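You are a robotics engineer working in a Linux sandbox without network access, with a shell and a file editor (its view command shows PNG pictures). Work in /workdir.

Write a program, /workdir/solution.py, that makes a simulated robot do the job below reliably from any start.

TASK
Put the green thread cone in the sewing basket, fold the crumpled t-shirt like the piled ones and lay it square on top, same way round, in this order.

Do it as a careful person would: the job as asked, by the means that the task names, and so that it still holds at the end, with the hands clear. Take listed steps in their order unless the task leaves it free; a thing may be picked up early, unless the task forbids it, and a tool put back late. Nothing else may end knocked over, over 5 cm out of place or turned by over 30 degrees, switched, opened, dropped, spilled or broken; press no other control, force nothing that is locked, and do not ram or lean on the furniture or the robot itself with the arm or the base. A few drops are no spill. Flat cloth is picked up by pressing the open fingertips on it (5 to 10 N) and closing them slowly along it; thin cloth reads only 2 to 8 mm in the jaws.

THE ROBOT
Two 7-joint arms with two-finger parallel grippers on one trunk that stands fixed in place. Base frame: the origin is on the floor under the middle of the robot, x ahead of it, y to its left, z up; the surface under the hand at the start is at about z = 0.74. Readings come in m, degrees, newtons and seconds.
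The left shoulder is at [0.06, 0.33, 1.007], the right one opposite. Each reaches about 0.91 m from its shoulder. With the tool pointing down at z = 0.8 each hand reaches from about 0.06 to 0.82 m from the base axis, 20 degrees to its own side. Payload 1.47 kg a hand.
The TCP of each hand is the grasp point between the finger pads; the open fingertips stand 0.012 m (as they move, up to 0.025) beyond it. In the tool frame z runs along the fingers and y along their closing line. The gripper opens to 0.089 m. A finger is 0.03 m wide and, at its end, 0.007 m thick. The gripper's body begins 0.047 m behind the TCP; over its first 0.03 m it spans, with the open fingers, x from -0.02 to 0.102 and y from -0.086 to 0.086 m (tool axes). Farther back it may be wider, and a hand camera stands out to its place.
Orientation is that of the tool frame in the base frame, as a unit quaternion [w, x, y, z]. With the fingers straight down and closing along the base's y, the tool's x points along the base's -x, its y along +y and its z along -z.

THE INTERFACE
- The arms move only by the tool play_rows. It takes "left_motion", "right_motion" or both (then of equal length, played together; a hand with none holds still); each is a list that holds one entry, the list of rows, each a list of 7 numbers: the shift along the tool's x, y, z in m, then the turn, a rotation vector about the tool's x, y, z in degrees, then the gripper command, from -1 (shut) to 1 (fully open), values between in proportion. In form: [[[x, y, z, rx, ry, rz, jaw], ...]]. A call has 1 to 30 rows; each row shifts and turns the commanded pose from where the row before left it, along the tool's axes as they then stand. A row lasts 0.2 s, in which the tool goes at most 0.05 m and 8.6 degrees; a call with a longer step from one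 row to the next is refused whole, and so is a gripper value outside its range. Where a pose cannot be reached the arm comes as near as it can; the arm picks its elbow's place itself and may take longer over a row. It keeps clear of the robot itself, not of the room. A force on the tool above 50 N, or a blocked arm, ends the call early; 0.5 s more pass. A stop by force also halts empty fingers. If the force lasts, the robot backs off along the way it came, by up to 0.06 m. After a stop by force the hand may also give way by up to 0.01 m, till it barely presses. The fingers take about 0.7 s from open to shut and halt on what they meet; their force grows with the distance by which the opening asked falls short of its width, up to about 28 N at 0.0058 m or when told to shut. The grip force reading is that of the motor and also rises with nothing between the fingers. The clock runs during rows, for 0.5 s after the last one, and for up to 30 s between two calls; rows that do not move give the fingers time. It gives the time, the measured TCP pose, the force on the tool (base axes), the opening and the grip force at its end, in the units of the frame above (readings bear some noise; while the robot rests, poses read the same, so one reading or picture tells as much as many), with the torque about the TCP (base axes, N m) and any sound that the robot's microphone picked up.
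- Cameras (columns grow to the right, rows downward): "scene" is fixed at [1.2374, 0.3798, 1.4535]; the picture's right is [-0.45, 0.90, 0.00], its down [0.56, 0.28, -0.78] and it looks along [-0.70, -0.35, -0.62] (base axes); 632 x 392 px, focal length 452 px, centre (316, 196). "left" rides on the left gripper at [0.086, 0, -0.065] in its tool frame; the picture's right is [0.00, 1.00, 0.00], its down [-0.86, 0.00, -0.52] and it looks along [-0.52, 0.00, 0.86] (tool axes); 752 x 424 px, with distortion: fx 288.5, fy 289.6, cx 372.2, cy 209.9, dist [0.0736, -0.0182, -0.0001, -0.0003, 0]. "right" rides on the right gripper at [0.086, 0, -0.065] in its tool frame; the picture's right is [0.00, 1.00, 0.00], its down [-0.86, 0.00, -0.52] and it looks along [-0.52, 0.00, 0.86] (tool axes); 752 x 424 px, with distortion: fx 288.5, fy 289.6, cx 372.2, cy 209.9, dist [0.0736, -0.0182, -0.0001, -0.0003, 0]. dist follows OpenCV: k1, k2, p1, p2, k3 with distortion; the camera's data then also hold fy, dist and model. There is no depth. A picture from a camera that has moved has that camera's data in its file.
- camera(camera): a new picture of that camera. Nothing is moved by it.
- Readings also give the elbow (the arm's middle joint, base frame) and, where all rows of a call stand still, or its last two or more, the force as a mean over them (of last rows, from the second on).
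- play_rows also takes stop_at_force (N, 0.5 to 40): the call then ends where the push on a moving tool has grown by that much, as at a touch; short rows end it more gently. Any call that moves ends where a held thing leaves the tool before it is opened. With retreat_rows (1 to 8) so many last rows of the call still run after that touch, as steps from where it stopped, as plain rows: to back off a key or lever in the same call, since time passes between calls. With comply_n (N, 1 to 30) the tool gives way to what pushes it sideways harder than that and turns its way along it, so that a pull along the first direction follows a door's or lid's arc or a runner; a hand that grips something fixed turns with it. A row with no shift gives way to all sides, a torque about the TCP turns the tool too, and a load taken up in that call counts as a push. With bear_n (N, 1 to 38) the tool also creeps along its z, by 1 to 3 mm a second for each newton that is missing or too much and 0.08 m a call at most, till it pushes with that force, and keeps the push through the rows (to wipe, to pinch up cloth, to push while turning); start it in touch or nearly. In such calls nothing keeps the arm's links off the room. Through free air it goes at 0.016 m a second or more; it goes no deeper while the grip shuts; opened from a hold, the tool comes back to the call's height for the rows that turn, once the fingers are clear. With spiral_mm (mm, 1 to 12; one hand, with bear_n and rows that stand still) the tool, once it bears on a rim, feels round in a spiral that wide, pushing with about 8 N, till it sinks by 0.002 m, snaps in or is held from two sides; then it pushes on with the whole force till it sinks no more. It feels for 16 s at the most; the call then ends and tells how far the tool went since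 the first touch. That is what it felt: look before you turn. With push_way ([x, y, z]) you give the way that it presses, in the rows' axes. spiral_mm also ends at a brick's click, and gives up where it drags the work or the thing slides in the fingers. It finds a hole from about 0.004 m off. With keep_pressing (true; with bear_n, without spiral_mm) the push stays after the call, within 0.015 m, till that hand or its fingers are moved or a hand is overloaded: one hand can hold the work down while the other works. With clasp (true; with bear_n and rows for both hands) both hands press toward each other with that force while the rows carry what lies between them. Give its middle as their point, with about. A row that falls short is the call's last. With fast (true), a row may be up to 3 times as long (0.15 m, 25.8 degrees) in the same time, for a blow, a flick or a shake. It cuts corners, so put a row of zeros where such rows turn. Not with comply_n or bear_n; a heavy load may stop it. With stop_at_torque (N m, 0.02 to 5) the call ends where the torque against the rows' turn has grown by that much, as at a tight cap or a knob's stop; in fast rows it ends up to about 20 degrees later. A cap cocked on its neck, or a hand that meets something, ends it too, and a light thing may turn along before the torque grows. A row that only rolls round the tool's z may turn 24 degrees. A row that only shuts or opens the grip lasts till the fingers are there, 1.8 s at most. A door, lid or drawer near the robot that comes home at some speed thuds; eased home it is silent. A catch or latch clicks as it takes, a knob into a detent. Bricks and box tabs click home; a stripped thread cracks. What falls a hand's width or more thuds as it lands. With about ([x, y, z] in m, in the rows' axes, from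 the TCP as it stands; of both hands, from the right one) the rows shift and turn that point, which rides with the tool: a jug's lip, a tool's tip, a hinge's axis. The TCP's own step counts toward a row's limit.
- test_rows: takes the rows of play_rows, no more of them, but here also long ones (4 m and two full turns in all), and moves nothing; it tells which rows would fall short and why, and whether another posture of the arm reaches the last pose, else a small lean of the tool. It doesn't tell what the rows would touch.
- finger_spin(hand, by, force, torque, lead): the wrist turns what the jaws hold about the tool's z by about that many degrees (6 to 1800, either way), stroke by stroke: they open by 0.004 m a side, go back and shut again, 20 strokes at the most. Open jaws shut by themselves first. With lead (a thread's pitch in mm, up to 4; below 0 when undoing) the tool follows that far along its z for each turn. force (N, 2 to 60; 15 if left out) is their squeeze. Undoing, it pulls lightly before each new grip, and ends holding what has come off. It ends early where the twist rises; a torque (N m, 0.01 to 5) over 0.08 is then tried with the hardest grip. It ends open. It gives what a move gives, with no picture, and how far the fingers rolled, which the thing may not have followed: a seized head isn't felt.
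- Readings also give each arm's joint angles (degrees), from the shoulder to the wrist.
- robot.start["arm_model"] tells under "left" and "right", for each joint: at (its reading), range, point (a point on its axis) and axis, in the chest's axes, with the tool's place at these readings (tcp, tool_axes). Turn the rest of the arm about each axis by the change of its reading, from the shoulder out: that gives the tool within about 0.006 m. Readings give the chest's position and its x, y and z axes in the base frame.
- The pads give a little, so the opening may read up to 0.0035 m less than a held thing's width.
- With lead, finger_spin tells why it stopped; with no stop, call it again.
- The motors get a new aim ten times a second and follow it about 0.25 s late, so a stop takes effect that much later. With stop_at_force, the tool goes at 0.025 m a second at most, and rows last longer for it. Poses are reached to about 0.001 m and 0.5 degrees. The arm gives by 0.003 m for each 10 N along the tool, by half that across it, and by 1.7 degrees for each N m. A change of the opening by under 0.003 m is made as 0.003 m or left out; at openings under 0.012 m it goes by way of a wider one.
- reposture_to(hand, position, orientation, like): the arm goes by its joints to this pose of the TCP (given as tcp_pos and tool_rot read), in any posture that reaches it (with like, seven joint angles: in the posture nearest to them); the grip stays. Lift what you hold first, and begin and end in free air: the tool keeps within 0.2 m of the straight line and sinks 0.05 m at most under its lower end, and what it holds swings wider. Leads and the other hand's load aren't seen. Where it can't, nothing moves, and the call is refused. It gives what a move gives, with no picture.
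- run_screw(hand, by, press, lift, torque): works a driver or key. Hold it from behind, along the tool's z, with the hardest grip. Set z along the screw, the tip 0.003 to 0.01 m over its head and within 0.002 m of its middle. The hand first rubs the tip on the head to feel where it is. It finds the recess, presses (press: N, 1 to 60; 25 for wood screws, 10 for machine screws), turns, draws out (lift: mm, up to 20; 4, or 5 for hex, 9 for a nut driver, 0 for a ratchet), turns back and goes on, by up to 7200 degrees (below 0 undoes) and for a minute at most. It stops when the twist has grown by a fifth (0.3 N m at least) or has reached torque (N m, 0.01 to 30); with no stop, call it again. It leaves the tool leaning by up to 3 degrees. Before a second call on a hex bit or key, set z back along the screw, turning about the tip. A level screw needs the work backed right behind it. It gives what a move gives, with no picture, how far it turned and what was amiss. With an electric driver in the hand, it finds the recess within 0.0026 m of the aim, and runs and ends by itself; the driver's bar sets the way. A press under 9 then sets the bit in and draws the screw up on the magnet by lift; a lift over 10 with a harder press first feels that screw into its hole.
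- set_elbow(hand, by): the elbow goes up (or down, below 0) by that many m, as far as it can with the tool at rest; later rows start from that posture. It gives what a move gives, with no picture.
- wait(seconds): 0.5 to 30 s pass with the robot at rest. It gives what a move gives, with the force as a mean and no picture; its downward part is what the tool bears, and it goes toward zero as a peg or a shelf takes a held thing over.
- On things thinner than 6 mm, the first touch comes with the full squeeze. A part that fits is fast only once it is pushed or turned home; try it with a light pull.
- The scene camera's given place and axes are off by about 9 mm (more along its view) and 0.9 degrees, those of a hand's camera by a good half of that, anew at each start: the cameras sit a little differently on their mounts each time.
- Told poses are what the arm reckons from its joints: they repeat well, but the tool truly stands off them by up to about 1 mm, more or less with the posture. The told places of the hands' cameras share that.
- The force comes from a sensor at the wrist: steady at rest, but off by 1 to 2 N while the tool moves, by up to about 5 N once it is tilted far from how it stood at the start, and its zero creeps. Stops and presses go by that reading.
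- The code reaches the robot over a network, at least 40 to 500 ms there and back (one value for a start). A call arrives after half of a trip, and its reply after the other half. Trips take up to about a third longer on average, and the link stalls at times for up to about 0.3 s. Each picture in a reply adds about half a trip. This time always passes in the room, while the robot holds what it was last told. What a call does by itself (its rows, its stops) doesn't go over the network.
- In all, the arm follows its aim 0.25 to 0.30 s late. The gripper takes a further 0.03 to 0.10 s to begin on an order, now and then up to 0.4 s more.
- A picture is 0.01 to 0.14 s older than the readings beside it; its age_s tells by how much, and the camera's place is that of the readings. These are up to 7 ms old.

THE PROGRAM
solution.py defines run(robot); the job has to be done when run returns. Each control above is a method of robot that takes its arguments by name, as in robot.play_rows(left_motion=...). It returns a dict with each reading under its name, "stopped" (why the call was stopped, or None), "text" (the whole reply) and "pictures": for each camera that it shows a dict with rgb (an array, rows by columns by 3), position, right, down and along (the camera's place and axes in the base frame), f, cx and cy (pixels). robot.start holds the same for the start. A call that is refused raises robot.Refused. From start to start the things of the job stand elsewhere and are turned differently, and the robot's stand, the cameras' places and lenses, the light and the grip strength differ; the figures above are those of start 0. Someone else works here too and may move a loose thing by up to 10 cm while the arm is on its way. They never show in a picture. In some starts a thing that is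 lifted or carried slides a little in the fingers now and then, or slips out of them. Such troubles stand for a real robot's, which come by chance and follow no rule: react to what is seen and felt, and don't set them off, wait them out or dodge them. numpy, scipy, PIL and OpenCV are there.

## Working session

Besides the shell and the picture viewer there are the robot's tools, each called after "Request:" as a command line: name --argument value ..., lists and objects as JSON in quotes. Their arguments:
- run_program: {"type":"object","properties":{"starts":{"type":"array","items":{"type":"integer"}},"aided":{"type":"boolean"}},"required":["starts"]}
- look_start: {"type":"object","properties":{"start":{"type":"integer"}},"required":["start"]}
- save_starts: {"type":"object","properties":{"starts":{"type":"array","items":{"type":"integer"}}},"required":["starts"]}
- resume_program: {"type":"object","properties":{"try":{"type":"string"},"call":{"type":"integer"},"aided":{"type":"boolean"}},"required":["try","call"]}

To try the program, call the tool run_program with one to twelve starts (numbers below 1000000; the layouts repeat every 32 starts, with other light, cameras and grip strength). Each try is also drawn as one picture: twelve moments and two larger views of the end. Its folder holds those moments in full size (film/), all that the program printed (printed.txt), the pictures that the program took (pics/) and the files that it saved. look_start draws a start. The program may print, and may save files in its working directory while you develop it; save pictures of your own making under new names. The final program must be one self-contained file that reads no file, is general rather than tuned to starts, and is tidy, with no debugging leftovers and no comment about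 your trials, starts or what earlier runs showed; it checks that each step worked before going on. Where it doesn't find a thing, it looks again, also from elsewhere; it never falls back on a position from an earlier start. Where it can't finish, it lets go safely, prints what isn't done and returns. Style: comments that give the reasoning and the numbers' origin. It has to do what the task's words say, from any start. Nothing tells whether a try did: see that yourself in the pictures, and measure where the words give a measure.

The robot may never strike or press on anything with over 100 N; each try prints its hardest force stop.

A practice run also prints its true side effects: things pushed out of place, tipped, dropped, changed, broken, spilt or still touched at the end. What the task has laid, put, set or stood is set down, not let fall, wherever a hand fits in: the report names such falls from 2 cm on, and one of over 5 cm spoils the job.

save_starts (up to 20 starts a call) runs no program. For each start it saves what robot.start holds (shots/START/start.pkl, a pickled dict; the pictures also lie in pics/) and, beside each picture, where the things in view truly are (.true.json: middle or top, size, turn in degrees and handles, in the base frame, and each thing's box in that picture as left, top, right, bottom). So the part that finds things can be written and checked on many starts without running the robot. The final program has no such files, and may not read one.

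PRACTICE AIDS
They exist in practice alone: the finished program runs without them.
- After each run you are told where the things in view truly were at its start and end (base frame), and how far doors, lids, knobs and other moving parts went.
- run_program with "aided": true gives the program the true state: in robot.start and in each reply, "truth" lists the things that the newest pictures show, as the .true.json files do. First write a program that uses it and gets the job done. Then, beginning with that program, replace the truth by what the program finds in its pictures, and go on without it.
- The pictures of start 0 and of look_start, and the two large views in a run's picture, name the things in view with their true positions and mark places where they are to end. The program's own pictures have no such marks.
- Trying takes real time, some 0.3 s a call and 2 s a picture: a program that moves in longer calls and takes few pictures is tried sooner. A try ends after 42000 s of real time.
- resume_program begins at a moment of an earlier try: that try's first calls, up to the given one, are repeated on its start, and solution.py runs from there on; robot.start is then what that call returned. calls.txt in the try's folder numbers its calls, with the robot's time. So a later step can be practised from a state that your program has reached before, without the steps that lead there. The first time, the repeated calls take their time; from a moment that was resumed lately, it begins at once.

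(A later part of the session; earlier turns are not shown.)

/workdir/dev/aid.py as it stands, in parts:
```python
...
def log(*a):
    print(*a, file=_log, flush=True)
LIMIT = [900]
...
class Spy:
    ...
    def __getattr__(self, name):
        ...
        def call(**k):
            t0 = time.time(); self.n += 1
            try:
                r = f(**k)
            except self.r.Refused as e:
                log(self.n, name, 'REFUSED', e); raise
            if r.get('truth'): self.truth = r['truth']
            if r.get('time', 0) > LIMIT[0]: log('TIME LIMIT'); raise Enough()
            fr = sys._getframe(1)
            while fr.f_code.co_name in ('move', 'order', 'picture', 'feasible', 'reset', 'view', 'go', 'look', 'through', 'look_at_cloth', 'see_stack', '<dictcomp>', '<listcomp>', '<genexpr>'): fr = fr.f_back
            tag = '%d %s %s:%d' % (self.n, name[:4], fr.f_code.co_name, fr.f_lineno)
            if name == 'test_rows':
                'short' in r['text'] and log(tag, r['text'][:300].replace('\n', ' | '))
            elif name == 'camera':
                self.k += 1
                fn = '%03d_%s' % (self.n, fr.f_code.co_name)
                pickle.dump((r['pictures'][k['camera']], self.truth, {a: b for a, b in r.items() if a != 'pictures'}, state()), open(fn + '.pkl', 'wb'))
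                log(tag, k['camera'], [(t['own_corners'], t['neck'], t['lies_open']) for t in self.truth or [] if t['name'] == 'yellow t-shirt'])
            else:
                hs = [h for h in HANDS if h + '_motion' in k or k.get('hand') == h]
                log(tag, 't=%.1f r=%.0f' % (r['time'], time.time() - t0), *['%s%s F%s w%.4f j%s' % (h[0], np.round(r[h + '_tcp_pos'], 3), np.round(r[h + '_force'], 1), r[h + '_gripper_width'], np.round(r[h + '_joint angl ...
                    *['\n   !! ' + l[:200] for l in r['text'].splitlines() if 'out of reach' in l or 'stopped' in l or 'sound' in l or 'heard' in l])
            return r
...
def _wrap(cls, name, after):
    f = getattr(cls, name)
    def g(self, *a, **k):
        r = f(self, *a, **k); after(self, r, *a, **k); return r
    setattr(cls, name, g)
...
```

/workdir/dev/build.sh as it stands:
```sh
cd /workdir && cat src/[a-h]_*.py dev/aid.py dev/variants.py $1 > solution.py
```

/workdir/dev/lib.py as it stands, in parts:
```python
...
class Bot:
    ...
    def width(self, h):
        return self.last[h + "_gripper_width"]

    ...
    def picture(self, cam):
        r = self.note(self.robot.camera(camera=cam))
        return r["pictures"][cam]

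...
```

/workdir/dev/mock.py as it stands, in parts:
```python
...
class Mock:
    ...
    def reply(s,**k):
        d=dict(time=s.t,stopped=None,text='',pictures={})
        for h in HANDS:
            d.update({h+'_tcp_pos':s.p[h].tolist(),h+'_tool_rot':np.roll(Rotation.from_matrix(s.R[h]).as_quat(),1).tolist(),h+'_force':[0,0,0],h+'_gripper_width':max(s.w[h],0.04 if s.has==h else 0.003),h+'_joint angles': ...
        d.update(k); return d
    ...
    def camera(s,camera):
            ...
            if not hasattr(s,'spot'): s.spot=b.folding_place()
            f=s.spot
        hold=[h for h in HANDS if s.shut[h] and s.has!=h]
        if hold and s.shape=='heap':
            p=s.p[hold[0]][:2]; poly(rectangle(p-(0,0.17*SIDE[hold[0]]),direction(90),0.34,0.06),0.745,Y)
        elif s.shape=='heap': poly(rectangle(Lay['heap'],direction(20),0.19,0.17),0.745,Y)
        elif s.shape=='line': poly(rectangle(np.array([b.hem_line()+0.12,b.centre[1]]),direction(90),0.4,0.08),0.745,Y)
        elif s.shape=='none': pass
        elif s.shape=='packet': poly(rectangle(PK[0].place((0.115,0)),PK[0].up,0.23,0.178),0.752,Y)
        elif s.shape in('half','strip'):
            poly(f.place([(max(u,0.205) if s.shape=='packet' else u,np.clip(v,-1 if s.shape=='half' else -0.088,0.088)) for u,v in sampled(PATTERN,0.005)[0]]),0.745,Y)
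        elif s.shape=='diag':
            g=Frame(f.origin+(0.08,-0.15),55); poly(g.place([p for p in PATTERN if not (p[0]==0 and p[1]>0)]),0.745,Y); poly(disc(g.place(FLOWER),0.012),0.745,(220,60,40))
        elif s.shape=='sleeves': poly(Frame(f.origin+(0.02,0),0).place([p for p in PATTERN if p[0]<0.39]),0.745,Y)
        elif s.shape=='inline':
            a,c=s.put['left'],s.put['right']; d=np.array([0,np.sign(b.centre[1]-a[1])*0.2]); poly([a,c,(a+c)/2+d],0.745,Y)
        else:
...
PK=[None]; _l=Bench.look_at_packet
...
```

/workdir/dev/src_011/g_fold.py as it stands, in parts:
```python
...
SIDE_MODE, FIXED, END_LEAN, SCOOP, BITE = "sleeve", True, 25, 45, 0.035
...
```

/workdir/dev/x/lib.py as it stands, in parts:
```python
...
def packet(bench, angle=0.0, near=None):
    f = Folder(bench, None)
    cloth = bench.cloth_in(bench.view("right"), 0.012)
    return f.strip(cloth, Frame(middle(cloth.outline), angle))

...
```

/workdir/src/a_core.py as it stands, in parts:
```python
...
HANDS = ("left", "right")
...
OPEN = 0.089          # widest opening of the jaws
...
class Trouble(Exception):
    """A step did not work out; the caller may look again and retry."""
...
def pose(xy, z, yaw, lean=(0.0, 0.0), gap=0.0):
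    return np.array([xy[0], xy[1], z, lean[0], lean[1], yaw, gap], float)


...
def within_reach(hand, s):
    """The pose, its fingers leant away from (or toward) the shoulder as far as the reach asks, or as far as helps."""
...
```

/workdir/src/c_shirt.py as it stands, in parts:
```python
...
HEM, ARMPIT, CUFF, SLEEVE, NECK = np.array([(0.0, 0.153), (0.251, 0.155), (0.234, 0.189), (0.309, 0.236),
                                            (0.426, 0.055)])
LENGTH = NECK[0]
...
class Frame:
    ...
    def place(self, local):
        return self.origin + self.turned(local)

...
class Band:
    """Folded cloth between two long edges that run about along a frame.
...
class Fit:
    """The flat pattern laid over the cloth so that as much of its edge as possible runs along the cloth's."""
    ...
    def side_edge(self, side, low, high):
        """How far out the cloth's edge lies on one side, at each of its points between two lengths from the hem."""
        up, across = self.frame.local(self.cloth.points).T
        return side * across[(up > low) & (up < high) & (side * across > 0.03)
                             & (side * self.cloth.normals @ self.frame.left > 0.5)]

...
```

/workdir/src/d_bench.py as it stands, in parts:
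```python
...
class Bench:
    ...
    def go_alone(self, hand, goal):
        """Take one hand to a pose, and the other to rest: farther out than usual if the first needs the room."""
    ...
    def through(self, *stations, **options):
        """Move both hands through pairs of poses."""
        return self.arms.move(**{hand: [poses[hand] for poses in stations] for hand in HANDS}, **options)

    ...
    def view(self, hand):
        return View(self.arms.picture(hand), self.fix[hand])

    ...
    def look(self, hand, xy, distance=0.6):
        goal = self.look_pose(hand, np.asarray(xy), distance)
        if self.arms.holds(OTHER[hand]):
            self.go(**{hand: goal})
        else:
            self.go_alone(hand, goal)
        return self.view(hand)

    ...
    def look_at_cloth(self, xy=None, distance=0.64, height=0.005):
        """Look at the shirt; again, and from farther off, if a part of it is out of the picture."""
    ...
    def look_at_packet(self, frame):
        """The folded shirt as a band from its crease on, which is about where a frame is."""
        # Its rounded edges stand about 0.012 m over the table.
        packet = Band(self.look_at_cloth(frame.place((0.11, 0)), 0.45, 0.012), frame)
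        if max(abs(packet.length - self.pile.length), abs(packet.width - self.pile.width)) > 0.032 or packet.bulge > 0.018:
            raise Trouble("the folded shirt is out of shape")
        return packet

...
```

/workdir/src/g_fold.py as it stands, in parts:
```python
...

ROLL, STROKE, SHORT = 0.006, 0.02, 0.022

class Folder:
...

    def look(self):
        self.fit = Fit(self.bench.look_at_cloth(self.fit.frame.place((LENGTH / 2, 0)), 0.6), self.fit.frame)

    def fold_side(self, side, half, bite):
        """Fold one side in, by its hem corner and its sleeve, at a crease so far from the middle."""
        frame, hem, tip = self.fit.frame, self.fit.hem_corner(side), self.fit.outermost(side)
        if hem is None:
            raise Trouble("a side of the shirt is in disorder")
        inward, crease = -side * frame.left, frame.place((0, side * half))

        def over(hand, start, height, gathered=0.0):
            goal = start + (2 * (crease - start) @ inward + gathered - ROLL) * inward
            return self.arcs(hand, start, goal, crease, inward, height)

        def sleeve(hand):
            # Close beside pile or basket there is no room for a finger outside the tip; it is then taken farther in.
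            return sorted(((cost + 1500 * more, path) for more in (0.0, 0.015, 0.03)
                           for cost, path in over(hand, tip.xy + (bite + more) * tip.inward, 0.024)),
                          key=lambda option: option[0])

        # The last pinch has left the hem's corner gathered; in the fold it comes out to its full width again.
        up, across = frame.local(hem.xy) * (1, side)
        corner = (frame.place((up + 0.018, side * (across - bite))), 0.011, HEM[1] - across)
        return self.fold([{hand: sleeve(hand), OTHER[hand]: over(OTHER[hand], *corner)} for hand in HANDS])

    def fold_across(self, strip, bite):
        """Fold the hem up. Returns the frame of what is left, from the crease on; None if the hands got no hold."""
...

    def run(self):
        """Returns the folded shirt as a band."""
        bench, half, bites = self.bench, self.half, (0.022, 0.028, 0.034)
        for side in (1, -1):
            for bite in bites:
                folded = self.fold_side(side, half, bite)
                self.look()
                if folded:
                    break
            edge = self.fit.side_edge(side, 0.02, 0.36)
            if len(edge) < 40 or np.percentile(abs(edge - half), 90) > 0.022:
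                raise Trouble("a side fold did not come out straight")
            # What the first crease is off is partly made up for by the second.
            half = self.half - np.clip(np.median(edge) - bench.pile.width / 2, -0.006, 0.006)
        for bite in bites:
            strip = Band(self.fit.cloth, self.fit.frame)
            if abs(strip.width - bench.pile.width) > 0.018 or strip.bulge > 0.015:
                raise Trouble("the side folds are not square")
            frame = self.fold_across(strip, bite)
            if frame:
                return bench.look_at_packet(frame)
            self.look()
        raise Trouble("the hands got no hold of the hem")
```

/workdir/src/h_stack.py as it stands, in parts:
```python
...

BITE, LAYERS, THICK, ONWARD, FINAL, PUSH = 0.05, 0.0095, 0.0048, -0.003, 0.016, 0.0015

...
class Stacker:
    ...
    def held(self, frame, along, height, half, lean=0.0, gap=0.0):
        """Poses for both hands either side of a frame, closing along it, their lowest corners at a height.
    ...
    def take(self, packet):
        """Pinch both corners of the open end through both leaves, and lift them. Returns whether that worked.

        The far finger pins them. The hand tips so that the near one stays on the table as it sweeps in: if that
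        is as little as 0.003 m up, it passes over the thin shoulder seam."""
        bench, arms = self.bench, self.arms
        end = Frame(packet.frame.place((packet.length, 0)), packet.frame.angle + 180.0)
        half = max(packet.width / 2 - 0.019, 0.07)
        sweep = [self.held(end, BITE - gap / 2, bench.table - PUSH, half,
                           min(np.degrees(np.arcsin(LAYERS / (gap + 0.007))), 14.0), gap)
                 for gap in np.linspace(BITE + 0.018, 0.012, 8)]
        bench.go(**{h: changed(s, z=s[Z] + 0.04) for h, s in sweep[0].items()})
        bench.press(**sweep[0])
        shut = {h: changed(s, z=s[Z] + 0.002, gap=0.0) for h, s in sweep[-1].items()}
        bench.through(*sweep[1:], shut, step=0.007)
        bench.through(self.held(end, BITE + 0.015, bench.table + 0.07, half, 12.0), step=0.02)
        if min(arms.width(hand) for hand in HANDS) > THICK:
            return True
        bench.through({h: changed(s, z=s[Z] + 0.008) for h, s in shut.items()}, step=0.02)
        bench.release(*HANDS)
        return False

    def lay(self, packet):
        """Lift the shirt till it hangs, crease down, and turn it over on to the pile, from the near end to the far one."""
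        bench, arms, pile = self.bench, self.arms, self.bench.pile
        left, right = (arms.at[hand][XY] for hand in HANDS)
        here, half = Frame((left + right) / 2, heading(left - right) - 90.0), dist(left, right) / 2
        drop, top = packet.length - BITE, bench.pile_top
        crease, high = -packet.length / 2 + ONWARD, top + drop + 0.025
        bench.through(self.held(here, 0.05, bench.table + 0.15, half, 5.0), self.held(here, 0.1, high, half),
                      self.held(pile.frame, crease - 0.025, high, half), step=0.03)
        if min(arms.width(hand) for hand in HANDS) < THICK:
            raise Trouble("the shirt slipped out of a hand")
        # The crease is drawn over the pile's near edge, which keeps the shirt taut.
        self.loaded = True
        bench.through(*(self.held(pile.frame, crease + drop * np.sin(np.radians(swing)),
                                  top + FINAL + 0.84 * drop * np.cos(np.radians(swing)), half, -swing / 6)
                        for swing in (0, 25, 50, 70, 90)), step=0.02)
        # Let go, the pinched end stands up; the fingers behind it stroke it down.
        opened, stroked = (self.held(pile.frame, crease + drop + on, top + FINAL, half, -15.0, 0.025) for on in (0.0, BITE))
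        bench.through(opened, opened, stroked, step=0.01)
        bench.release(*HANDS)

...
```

View /workdir/dev/v.png

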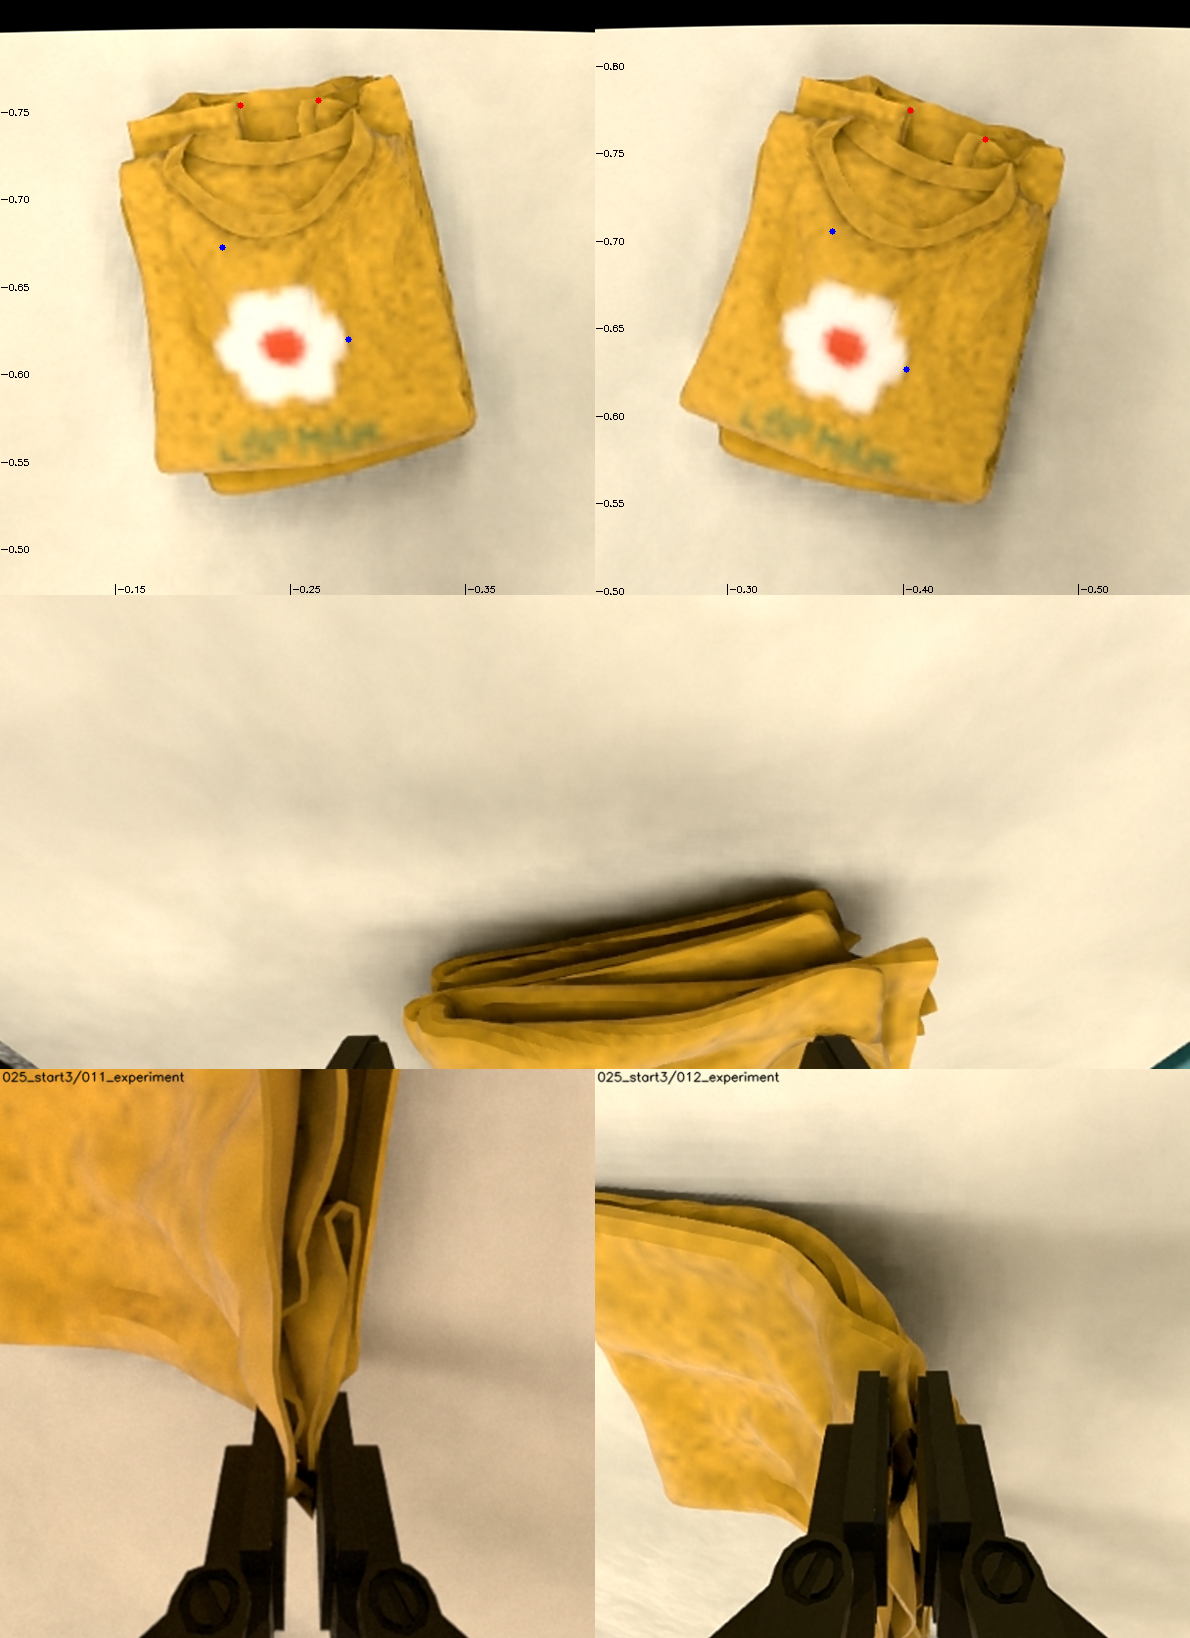

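```bash
cd /workdir; python3 - <<'EOF'
import pickle
for f in ['025_start3/005_<lambda>','025_start3/019_lies_well','025_start3/034_stack_frame','024_start3/035_lies_well']:
    p=pickle.load(open('runs/%s.pkl'%f,'rb'))
    print(f)
    for t in p[1]:
        if 'shirt' in t['name']: print('  ',t)
EOF
ls runs/022_start3/*.pkl; grep -v "play\|repo" runs/022_start3/log.txt | cut -c1-220
```

```text
025_start3/005_<lambda>
   {'name': 'yellow t-shirt', 'centre': [0.529, 0.002, 0.753], 'corners': [[0.427, 0.096, 0.752], [0.424, -0.068, 0.758], [0.625, -0.089, 0.749], [0.623, 0.087, 0.754]], 'top_z': 0.778, 'own_corners': [[0.43, 0.02, 0.744], [0.426, -0.026, 0.747], [0.534, -0.047, 0.761], [0.495, 0.048, 0.755]], 'lies_open': 0.27, 'neck': [0.42, 0.012, 0.742]}
025_start3/019_lies_well
   {'name': 'yellow t-shirt', 'centre': [0.647, -0.25, 0.797], 'corners': [[0.749, -0.157, 0.781], [0.546, -0.177, 0.793], [0.573, -0.349, 0.807], [0.774, -0.308, 0.788]], 'top_z': 0.823, 'own_corners': [[0.754, -0.221, 0.809], [0.757, -0.266, 0.804], [0.62, -0.283, 0.789], [0.673, -0.211, 0.797]], 'lies_open': 0.26, 'neck': [0.732, -0.236, 0.803]}
   {'name': 'folded yellow t-shirt', 'centre': [0.647, -0.256, 0.771], 'size': [0.189, 0.229, 0.021], 'yaw': -76.0, 'tilt': 0, 'foot_top_z': [0.761, 0.782]}
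   {'name': 'folded yellow t-shirt', 'centre': [0.659, -0.253, 0.75], 'size': [0.189, 0.229, 0.021], 'yaw': -78.0, 'tilt': 0, 'foot_top_z': [0.738, 0.762]}
025_start3/034_stack_frame
   {'name': 'yellow t-shirt', 'centre': [0.666, -0.384, 0.797], 'corners': [[0.607, -0.274, 0.792], [0.556, -0.441, 0.807], [0.755, -0.491, 0.789], [0.799, -0.344, 0.781]], 'top_z': 0.822, 'own_corners': [[0.775, -0.404, 0.808], [0.758, -0.447, 0.803], [0.627, -0.402, 0.789], [0.706, -0.36, 0.797]], 'lies_open': 0.26, 'neck': [0.749, -0.408, 0.803]}
   {'name': 'folded yellow t-shirt', 'centre': [0.663, -0.389, 0.771], 'size': [0.189, 0.229, 0.021], 'yaw': -102.0, 'tilt': 0, 'foot_top_z': [0.761, 0.782]}
   {'name': 'folded yellow t-shirt', 'centre': [0.672, -0.399, 0.75], 'size': [0.189, 0.229, 0.021], 'yaw': -103.0, 'tilt': 0, 'foot_top_z': [0.738, 0.762]}
024_start3/035_lies_well
   {'name': 'yellow t-shirt', 'centre': [0.654, -0.249, 0.795], 'corners': [[0.751, -0.154, 0.783], [0.549, -0.176, 0.794], [0.573, -0.348, 0.788], [0.778, -0.317, 0.792]], 'top_z': 0.821, 'own_corners': [[0.761, -0.218, 0.801], [0.769, -0.271, 0.795], [0.631, -0.29, 0.79], [0.683, -0.208, 0.791]], 'lies_open': 0.26, 'neck': [0.745, -0.22, 0.81]}
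   {'name': 'folded yellow t-shirt', 'centre': [0.647, -0.256, 0.771], 'size': [0.189, 0.229, 0.021], 'yaw': -76.0, 'tilt': 0, 'foot_top_z': [0.761, 0.782]}
   {'name': 'folded yellow t-shirt', 'centre': [0.659, -0.253, 0.75], 'size': [0.189, 0.229, 0.021], 'yaw': -78.0, 'tilt': 0, 'foot_top_z': [0.738, 0.762]}
runs/022_start3/004_run.pkl
runs/022_start3/016_run.pkl
runs/022_start3/028_run.pkl
runs/022_start3/040_lenient_run.pkl
runs/022_start3/053_lenient_run.pkl
runs/022_start3/066_<lambda>.pkl
runs/022_start3/070_see_pile.pkl
runs/022_start3/087_see_pile.pkl
runs/022_start3/091_<lambda>.pkl
runs/022_start3/097_lay.pkl
runs/022_start3/099_lay.pkl
runs/022_start3/101_lay.pkl
runs/022_start3/103_lay.pkl
runs/022_start3/108_lies_well.pkl
1 wait run:1861 t=303.0 r=1
resumed 012_start3:172
4 came run:1408 right [([[0.63, -0.109, 0.742], [0.632, 0.147, 0.743], [0.363, 0.244, 0.758], [0.359, -0.223, 0.766]], [0.427, 0.007, 0.746], 0.69)]
   FIT score 0.77 hem 0 sleeves 0 area 0.102 angle 180 face_up None [0.633 0.012]
   PAIR [98, 110] (6, [([0.0, 0.0, 207.0], [0.0, 0.0, 207.0]), ([0.0, -0.0, 163.0], [0.0, -0.0, 163.0])])
   TAKE corners False [array([ 0.349, -0.236]), array([0.339, 0.253])]
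   !! stopped in row 7 (right hand): the force on the tool changed by as much as was asked; the commanded pose now lies on the row's line, as far along as the tool got
16 came run:1408 right [([[0.436, -0.127, 0.751], [0.435, 0.162, 0.752], [0.762, 0.243, 0.755], [0.756, -0.228, 0.756]], [0.701, 0.012, 0.743], 0.76)]
   FIT score 0.95 hem 1 sleeves 1 area 0.112 angle -0 face_up None [0.435 0.019]
   PAIR [48, 51] (8, [([0.0, 0.0, 180.0], [0.0, 0.0, 180.0]), ([0.0, 0.0, 180.0], [0.0, 0.0, 180.0])])
   TAKE hem True [array([0.439, 0.167]), array([ 0.439, -0.129])]
   !! stopped in row 5 (left hand): the force on the tool changed by as much as was asked; the commanded pose now lies on the row's line, as far along as the tool got
28 came run:1408 right [([[0.346, -0.151, 0.753], [0.344, 0.148, 0.752], [0.646, 0.162, 0.741], [0.67, -0.157, 0.741]], [0.766, -0.001, 0.742], 0.9)]
   FIT score 1.02 hem 1 sleeves 1 area 0.136 angle -0 face_up False [0.346 0.002]
   PAIR [195, 103] (11, [([0.0, -0.0, 180.0], [12.0, 19.0, 180.0]), ([0.0, -0.0, 180.0], [0.0, 25.0, 180.0])])
   PAIR [36, 78] (59, [([10.0, -0.0, 180.0], [10.0, 25.0, 180.0]), ([29.0, 8.0, 195.0], [29.0, 33.0, 195.0])])
40 came lenient_run:1875 right [([[0.346, -0.148, 0.753], [0.344, 0.043, 0.758], [0.655, 0.057, 0.774], [0.669, -0.157, 0.741]], [0.767, -0.001, 0.742], 0.72)]
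   FIT score 0.65 hem 0 sleeves 0 area 0.108 angle -1 face_up False [0.345 0.003]
   EDGE 1 86 [0.088 0.092 0.101 0.102 0.103]
   PAIR [32, 78] (67, [([29.0, -8.0, 164.0], [28.0, -33.0, 164.0]), ([20.0, -0.0, 179.0], [19.0, -25.0, 179.0])])
   PAIR [197, 100] (11, [([0.0, -0.0, 179.0], [-1.0, -25.0, 179.0]), ([0.0, -0.0, 179.0], [14.0, -18.0, 179.0])])
53 came lenient_run:1875 right [([[0.349, -0.015, 0.758], [0.346, 0.047, 0.759], [0.651, 0.056, 0.773], [0.691, -0.041, 0.762]], [0.767, -0.001, 0.742], 0.52)]
   FIT score 0.33 hem 0 sleeves 0 area 0.075 angle 2 face_up False [ 0.343 -0.016]
   EDGE -1 85 [0.055 0.06  0.072 0.078 0.079]
   BAND [0.343 0.014] -1.4 length 0.435 width 0.178 bulge 0.004
   PAIR [102, 96] (38, [([0.0, 0.0, 269.0], [-3.0, -8.0, 269.0]), ([0.0, 20.0, 89.0], [-8.0, 28.0, 89.0])])
66 came <lambda>:1880 right [([[0.714, -0.015, 0.746], [0.716, 0.029, 0.746], [0.607, 0.052, 0.764], [0.647, -0.042, 0.755]], [0.724, -0.006, 0.742], 0.27)]
   BAND [0.512 0.011] -3.8 length 0.222 width 0.179 bulge 0.005
70 came see_pile:1555 right [([[0.714, -0.015, 0.746], [0.716, 0.029, 0.746], [0.607, 0.052, 0.764], [0.647, -0.042, 0.755]], [0.724, -0.006, 0.742], 0.27)]
   PILE [ 0.67  -0.394] -10.6 0.220 0.183
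   PLACES [ 0.67  -0.394] -11 -> [ 0.646 -0.256] 10 [0.52 0.  ] awk 0.00
   !! stopped in row 1 (right hand): the force on the tool changed by as much as was asked; the commanded pose now lies on the row's line, as far along as the tool got
   SLID [ 0.646 -0.256] 10 goal [ 0.646 -0.256] 10
87 came see_pile:1555 right [([[0.43, 0.02, 0.744], [0.426, -0.026, 0.747], [0.534, -0.047, 0.761], [0.495, 0.048, 0.755]], [0.42, 0.012, 0.742], 0.27)]
   PILE [ 0.644 -0.254] 13.4 0.220 0.182
91 came <lambda>:1880 right [([[0.43, 0.02, 0.744], [0.426, -0.026, 0.747], [0.534, -0.047, 0.761], [0.495, 0.048, 0.755]], [0.42, 0.012, 0.742], 0.27)]
   BAND [ 0.628 -0.003] 176.7 length 0.221 width 0.182 bulge 0.002
97 came lay:1727 scene [([[0.458, 0.032, 0.862], [0.463, -0.039, 0.886], [0.493, -0.012, 0.762], [0.514, 0.051, 0.828]], [0.437, 0.033, 0.849], 0.2)]
99 came lay:1727 scene [([[0.496, -0.286, 0.99], [0.513, -0.31, 1.0], [0.452, -0.283, 0.745], [0.514, -0.245, 0.928]], [0.47, -0.282, 0.954], 0.13)]
101 came lay:1737 scene [([[0.598, -0.261, 0.946], [0.616, -0.286, 0.948], [0.483, -0.264, 0.741], [0.593, -0.225, 0.876]], [0.555, -0.252, 0.915], 0.17)]
103 came lay:1737 scene [([[0.731, -0.225, 0.816], [0.735, -0.266, 0.817], [0.519, -0.258, 0.748], [0.657, -0.214, 0.79]], [0.66, -0.219, 0.839], 0.25)]
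108 came lies_well:1743 right [([[0.735, -0.228, 0.803], [0.741, -0.26, 0.797], [0.522, -0.259, 0.744], [0.657, -0.215, 0.79]], [0.653, -0.228, 0.834], 0.26)]
   WELL False
   TROUBLE the shirt does not lie square on the pile run experiment run
```

View /workdir/runs/025_start3/film.png

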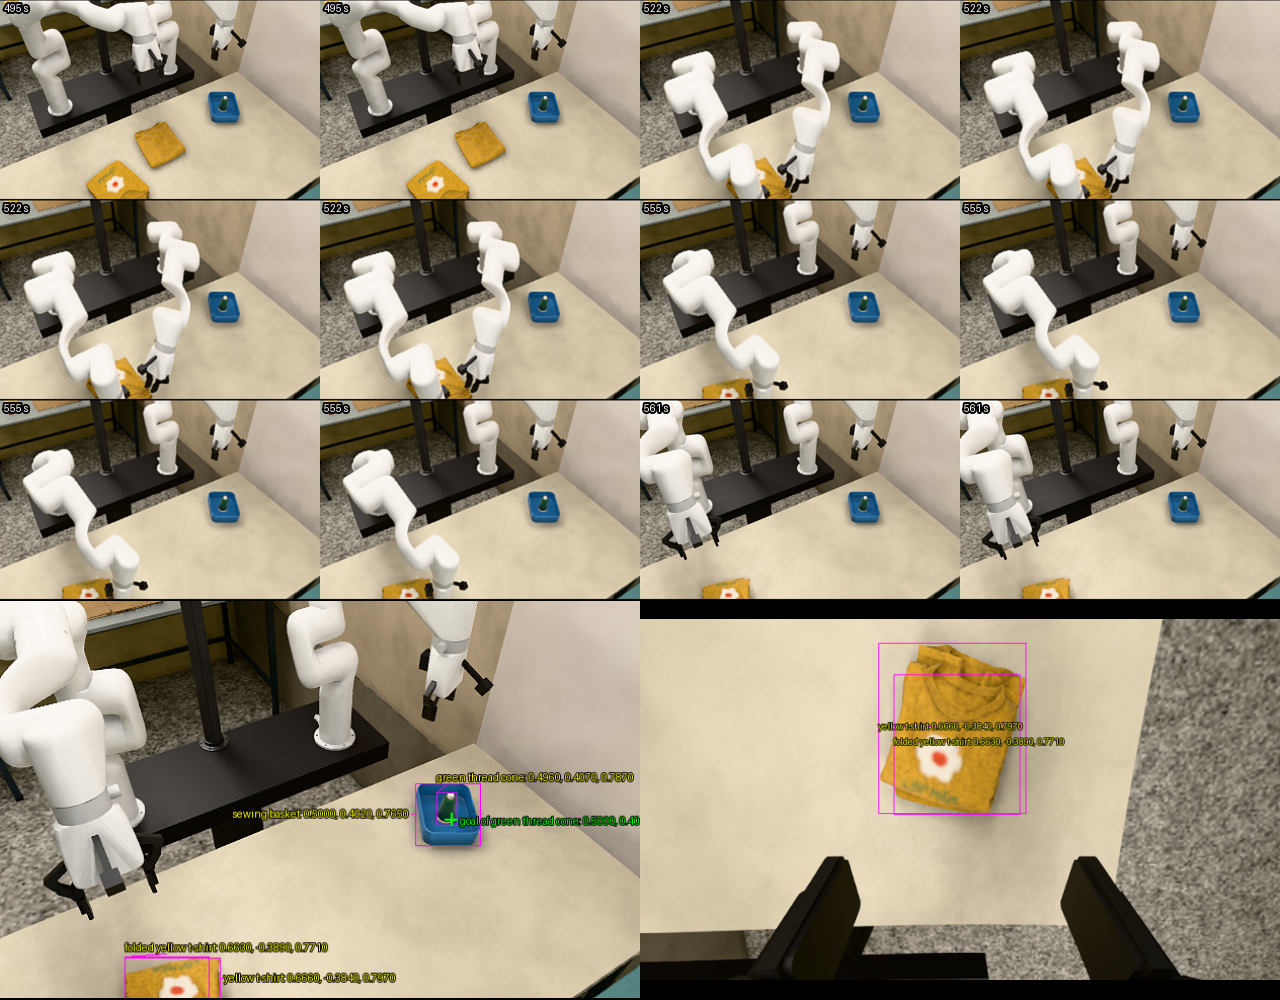

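```bash
cd /workdir; python3 - <<'EOF'
import cv2,numpy as np,pickle
L=lambda f: np.ascontiguousarray(pickle.load(open('runs/'+f+'.pkl','rb'))[0]['rgb'][:,:,::-1])
r=lambda m,w: cv2.resize(m,(w,int(m.shape[0]*w/m.shape[1])),interpolation=cv2.INTER_CUBIC)
a=r(L('025_start3/022_side_look')[170:424,220:640],1200)
b=r(L('022_start3/066_<lambda>')[40:240,270:480],600); c=r(L('025_start3/005_<lambda>')[40:240,270:480],600)
cv2.imwrite('dev/v.png',np.vstack([a,np.hstack([b,c])]))
EOF
```

```text
(no output)
```

View /workdir/dev/v.png

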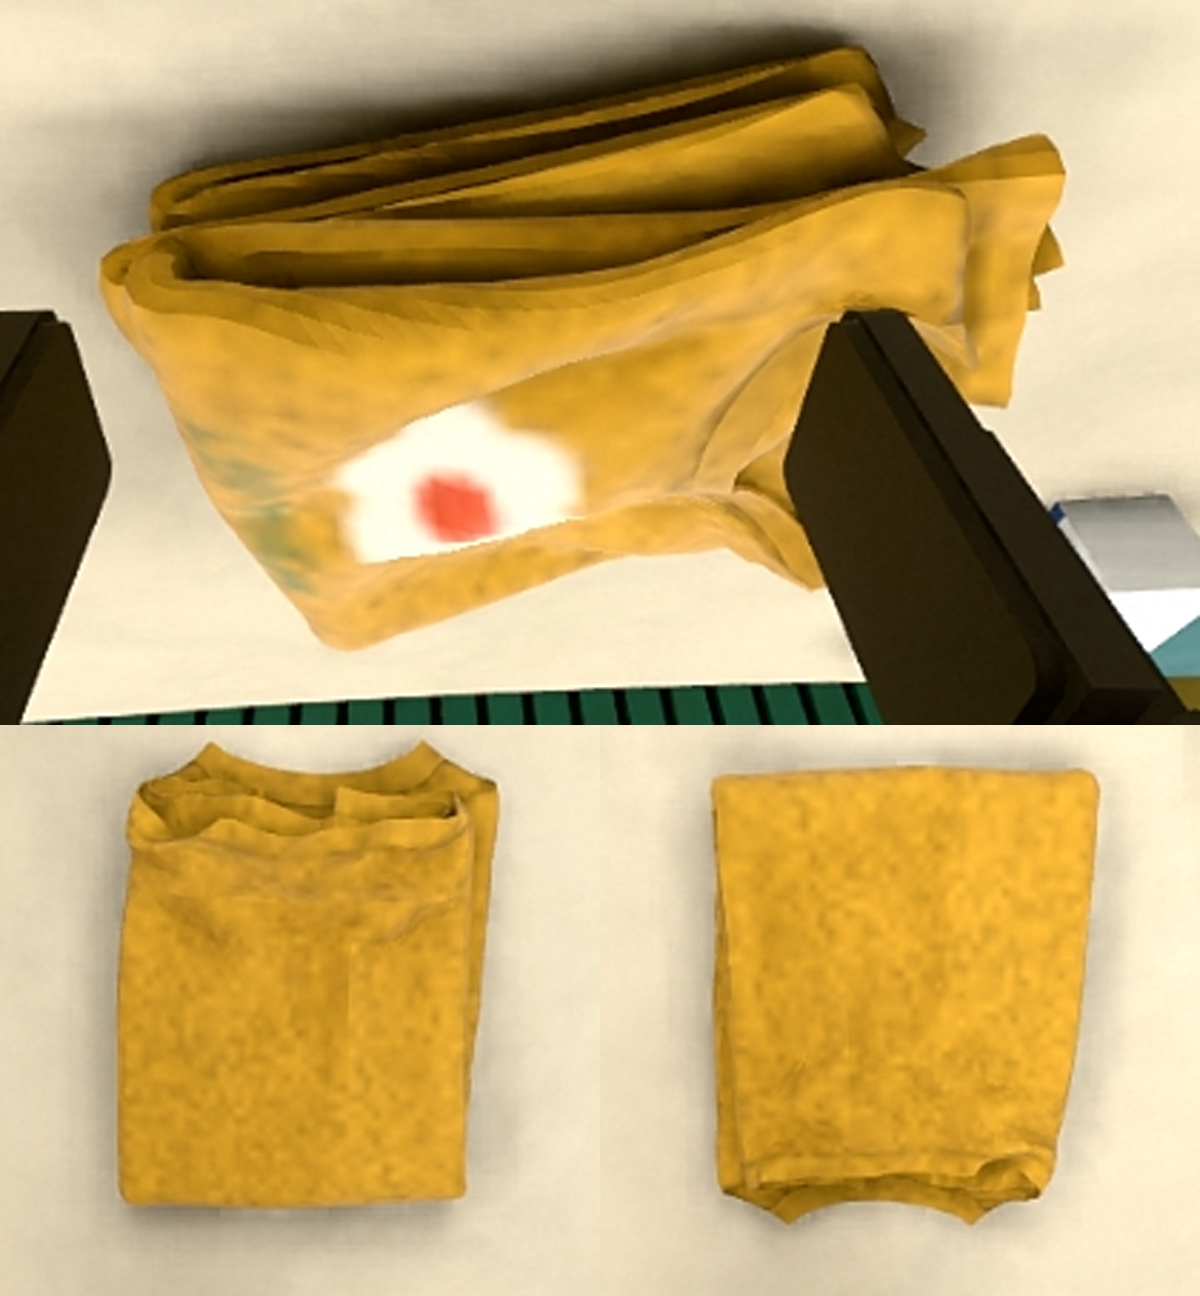

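```bash
cd /workdir; cp -r src dev/src_025; python3 - <<'EOF'
p='src/h_stack.py'; s=open(p).read()
s=s.replace("BITE, LAYERS, THICK, ONWARD, FINAL, PUSH = 0.05, 0.0095, 0.0048, -0.003, 0.016, 0.0015",
"BITE, LAYERS, THICK, FINAL, LOW, PUSH, SHRINK = 0.098, 0.0095, 0.004, 0.016, 0.008, 0.0015, 0.027")
s=s.replace("np.linspace(BITE + 0.018, 0.012, 8)","np.linspace(OPEN - 0.001, 0.012, 10)")
s=s.replace('''        crease, high = -packet.length / 2 + ONWARD, top + drop + 0.025
''','''        last = (packet.length - SHRINK) / 2 - BITE + 0.007
        crease, high = last - drop, top + drop + 0.025
''')
s=s.replace('''        opened, stroked = (self.held(pile.frame, crease + drop + on, top + FINAL, half, -15.0, 0.025) for on in (0.0, BITE))
        bench.through(opened, opened, stroked, step=0.01)
''','''        bench.through(*(self.held(pile.frame, last + on, top + height, half, lean, 0.035) for on, height, lean in
                        ((0.011, FINAL, -10), (0.011, FINAL, -10), (0.055, LOW, 8), (BITE + 0.012, LOW, 8))), step=0.01)
''')
open(p,'w').write(s)

p='src/g_fold.py'; s=open(p).read()
s=s.replace("ROLL, STROKE, SHORT = 0.006, 0.02, 0.022","ROLL, STROKE, SHORT = 0.003, 0.02, 0.064")
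s=s.replace("0.011, HEM[1] - across)","0.011, HEM[1] - across - 0.011)")
a=s.index("    def look(self)"); b=s.index("    def fold_side")
s=s[:a]+'''    def look(self):
        return self.bench.look_at_cloth(self.fit.frame.place((LENGTH / 2, 0)), 0.6)

'''+s[b:]
a=s.index("    def run(self)")
s=s[:a]+'''    def fold_sides(self):
        half = self.half
        for side in (1, -1):
            for bite in BITES:
                if self.fold_side(side, half, bite):
                    break
                self.fit = Fit(self.look(), self.fit.frame)
            else:
                raise Trouble("the hands got no hold of a side of the shirt")
            if side == 1:
                self.fit = Fit(self.look(), self.fit.frame)
                edge = self.fit.side_edge(side, 0.02, 0.36)
                if len(edge) < 40 or np.percentile(abs(edge - half), 90) > 0.022:
                    raise Trouble("a side fold did not come out straight")
                # What the first crease is off is partly made up for by the second.
                half -= np.clip(np.median(edge) - half, -0.006, 0.006)

    def run(self):
        """Returns the folded shirt as a band."""
        bench = self.bench
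        self.fold_sides()
        for bite in BITES:
            strip = Band(self.look(), self.fit.frame)
            if abs(strip.width - bench.pile.width) > 0.02 or strip.bulge > 0.015:
                raise Trouble("the side folds are not square")
            frame = self.fold_across(strip, bite)
            if frame:
                return bench.look_at_packet(frame)
        raise Trouble("the hands got no hold of the hem")
'''
s=s.replace("SHORT = 0.003, 0.02, 0.064\n","SHORT = 0.003, 0.02, 0.064\nBITES = (0.022, 0.028, 0.034)\n")
open(p,'w').write(s)
p='src/d_bench.py'; s=open(p).read()
s=s.replace("if max(abs(packet.length - self.pile.length), abs(packet.width - self.pile.width)) > 0.032 or packet.bulge > 0.018:",
"if abs(packet.length - (LENGTH + SHORT) / 2) > 0.025 or abs(packet.width - self.pile.width) > 0.028 or packet.bulge > 0.018:")
s=s.replace("self.look_at_cloth(frame.place((0.11, 0)), 0.45, 0.012)","self.look_at_cloth(frame.place((0.12, 0)), 0.45, 0.012)")
open(p,'w').write(s)
EOF
cat > dev/variants.py <<'EOF'
VARIANTS = {}
for n in (0, 3, 16, 26): VARIANTS[n] = dict(SHORT=0.064, BITE=0.098, LOW=0.005)
for n in (1, 13, 22, 31): VARIANTS[n] = dict(SHORT=0.064, BITE=0.098, LOW=0.013)
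for n in (9, 14, 24, 28): VARIANTS[n] = dict(SHORT=0.052, BITE=0.086, LOW=0.008)
LIMIT[0] = 760
def _after_take(s, r, p):
    log('   HELD', r, [s.arms.width(h) for h in HANDS])
    if r:
        for h in HANDS: s.arms.picture(h)
_wrap(Stacker, 'take', _after_take)
def side_look(s, r):
    bench, pile = s.bench, s.bench.pile
    try:
        bench.go_alone("right", within_reach("right", pose(pile.centre + 0.11 * pile.frame.left, bench.pile_top + 0.06, 270 + pile.frame.angle, 20 * pile.frame.left * -1, OPEN))); bench.view("right")
    except Trouble: pass
_wrap(Stacker, 'lies_well', side_look)
EOF
python3 - <<'EOF'
p='/workdir/dev/aid.py'; s=open(p).read()
s=s.replace("[(t['own_corners'], t['neck'], t['lies_open']) for t","[(t['own_corners'], t['neck'], t['lies_open'], t['top_z']) for t")
open(p,'w').write(s)
p='/workdir/dev/mock.py'; s=open(p).read()
s=s.replace("0.04 if s.has==h else 0.003","0.04 if s.has==h else 0.006").replace("PK[0].place((0.115,0)),PK[0].up,0.23,0.178","PK[0].place((0.12,0)),PK[0].up,0.24,0.178")
open(p,'w').write(s)
EOF
sh dev/build.sh; tail -12 dev/mock.py; cat dev/all.sh; for n in 3 9 24; do python3 dev/mock.py $n line,sleeves,flatup,inline,sleeves,flat,half,strip,packet,none 2>&1 | tail -12; grep -a "TROUBLE\|HELD\|WELL\|TIME" /tmp/mock/log.txt; done
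```

```text
        elif s.shape=='sleeves': poly(Frame(f.origin+(0.02,0),0).place([p for p in PATTERN if p[0]<0.39]),0.745,Y)
        elif s.shape=='inline':
            a,c=s.put['left'],s.put['right']; d=np.array([0,np.sign(b.centre[1]-a[1])*0.2]); poly([a,c,(a+c)/2+d],0.745,Y)
        else:
            poly(f.place(PATTERN),0.745,Y)
            if s.shape=='flatup': poly(disc(f.place(FLOWER),0.012),0.745,(220,60,40))
        if not s.has: poly(disc(s.cone,0.022),0.775,(20,90,40))
        pic['rgb']=im; return dict(pictures={camera:pic})
PK=[None]; _l=Bench.look_at_packet
def lp(b,f): PK[0]=f; return _l(b,f)
Bench.look_at_packet=lp
m=Mock(); G['run'](m); print(n,'edge %.2f y0 %.2f'%(G['BENCH'][0].edge,G['BENCH'][0].centre[1]),hasattr(m,'spot') and (m.spot.origin.round(2).tolist(),m.spot.angle),m.shape,'time %.0f'%m.t,'calls',len(open('log.txt').readlines()),[l.strip()[:90] for l in open('log.txt') if 'TROUBLE' in l or 'TAKE' in l or 'PAIR' in l][:32] if len(sys.argv)>3 else [l.strip()[8:90] for l in open('log.txt') if 'TROUBLE' in l][:4])
for n in ${1:-$(seq 0 31)}; do python3 dev/mock.py $n line,sleeves,flatup,inline,sleeves,flat,half,strip,packet,none 2>&1 | grep -v "^span right 0.1[5-7]\|^  [0-9]" | cut -c1-210 | tail -3 | grep -v "none time.*\[\]"; done
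table right [ 5.1700e-01 -7.6000e-02  7.3600e-01  5.4530e+00  6.7800e+00  9.7594e+01
  8.0000e-02] move
table right [ 5.2100e-01 -7.5000e-02  7.3800e-01  6.1310e+00  6.8710e+00  9.7594e+01
  7.1000e-02] move
table right [ 5.2600e-01 -7.5000e-02  7.4100e-01  6.9760e+00  6.9830e+00  9.7594e+01
  6.3000e-02] move
table right [ 5.3000e-01 -7.4000e-02  7.4200e-01  8.0560e+00  7.1270e+00  9.7594e+01
  5.4000e-02] move
arms 0.006 move through
arms 0.006 move through
arms 0.006 move through
3 edge 0.29 y0 0.01 ([0.34, -0.0], 0.0) none time 340 calls 213 []
   HELD True [0.006, 0.006]
   WELL True
table right [ 5.0900e-01 -7.8000e-02  7.3800e-01  6.1740e+00  6.8330e+00  9.7242e+01
  7.1000e-02] move
table right [ 5.1300e-01 -7.7000e-02  7.4100e-01  7.0190e+00  6.9400e+00  9.7242e+01
  6.3000e-02] move
table right [ 5.1800e-01 -7.7000e-02  7.4200e-01  8.0990e+00  7.0780e+00  9.7242e+01
  5.4000e-02] move
arms 0.006 move through
arms 0.006 move through
arms 0.006 move through
arms 0.006 move through
arms 0.006 move through
9 edge 0.19 y0 0.01 ([0.34, 0.0], 0.0) none time 337 calls 212 []
   HELD True [0.006, 0.006]
   WELL True
time limit
24 edge 0.38 y0 -0.08 ([0.43, -0.01], -10.0) none time 762 calls 528 ['the pile is not to be seen see_pile run pile_shirt', 'the shirt is not to be seen look_at_cloth run pile_shirt', 'the shirt is not to be seen look_at_cloth run pile_shirt', 'the shirt is not to be seen look_at_cloth run pile_shirt']
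   TROUBLE the pile is not to be seen see_pile run pile_shirt
   TROUBLE the shirt is not to be seen look_at_cloth run pile_shirt
   TROUBLE the shirt is not to be seen look_at_cloth run pile_shirt
   TROUBLE the shirt is not to be seen look_at_cloth run pile_shirt
   TROUBLE the shirt is not to be seen look_at_cloth run pile_shirt
   TROUBLE the shirt is not to be seen look_at_cloth run pile_shirt
   TROUBLE the shirt is not to be seen look_at_cloth run pile_shirt
   TROUBLE the shirt is not to be seen look_at_cloth run pile_shirt
   TROUBLE the shirt is not to be seen look_at_cloth run pile_shirt
   TROUBLE the shirt is not to be seen look_at_cloth run pile_shirt
   TROUBLE the shirt is not to be seen look_at_cloth run pile_shirt
   TROUBLE the shirt is not to be seen look_at_cloth run pile_shirt
   TROUBLE the shirt is not to be seen look_at_cloth run pile_shirt
   TROUBLE the shirt is not to be seen look_at_cloth run pile_shirt
   TROUBLE the shirt is not to be seen look_at_cloth run pile_shirt
   TROUBLE the shirt is not to be seen look_at_cloth run pile_shirt
   TROUBLE the shirt is not to be seen look_at_cloth run pile_shirt
   TROUBLE the shirt is not to be seen look_at_cloth run pile_shirt
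   TROUBLE the shirt is not to be seen look_at_cloth run pile_shirt
   TROUBLE the shirt is not to be seen look_at_cloth run pile_shirt
   TROUBLE the shirt could not be spread out run pile_shirt <lambda>
   TROUBLE the shirt is not to be seen look_at_cloth run pile_shirt
   TROUBLE the shirt is not to be seen look_at_cloth run pile_shirt
   TROUBLE the shirt is not to be seen look_at_cloth run pile_shirt
   TROUBLE the shirt is not to be seen look_at_cloth run pile_shirt
   TROUBLE the shirt is not to be seen look_at_cloth run pile_shirt
   TROUBLE the shirt is not to be seen look_at_cloth run pile_shirt
   TROUBLE the shirt is not to be seen look_at_cloth run pile_shirt
   TROUBLE the shirt is not to be seen look_at_cloth run pile_shirt
TIME LIMIT
```

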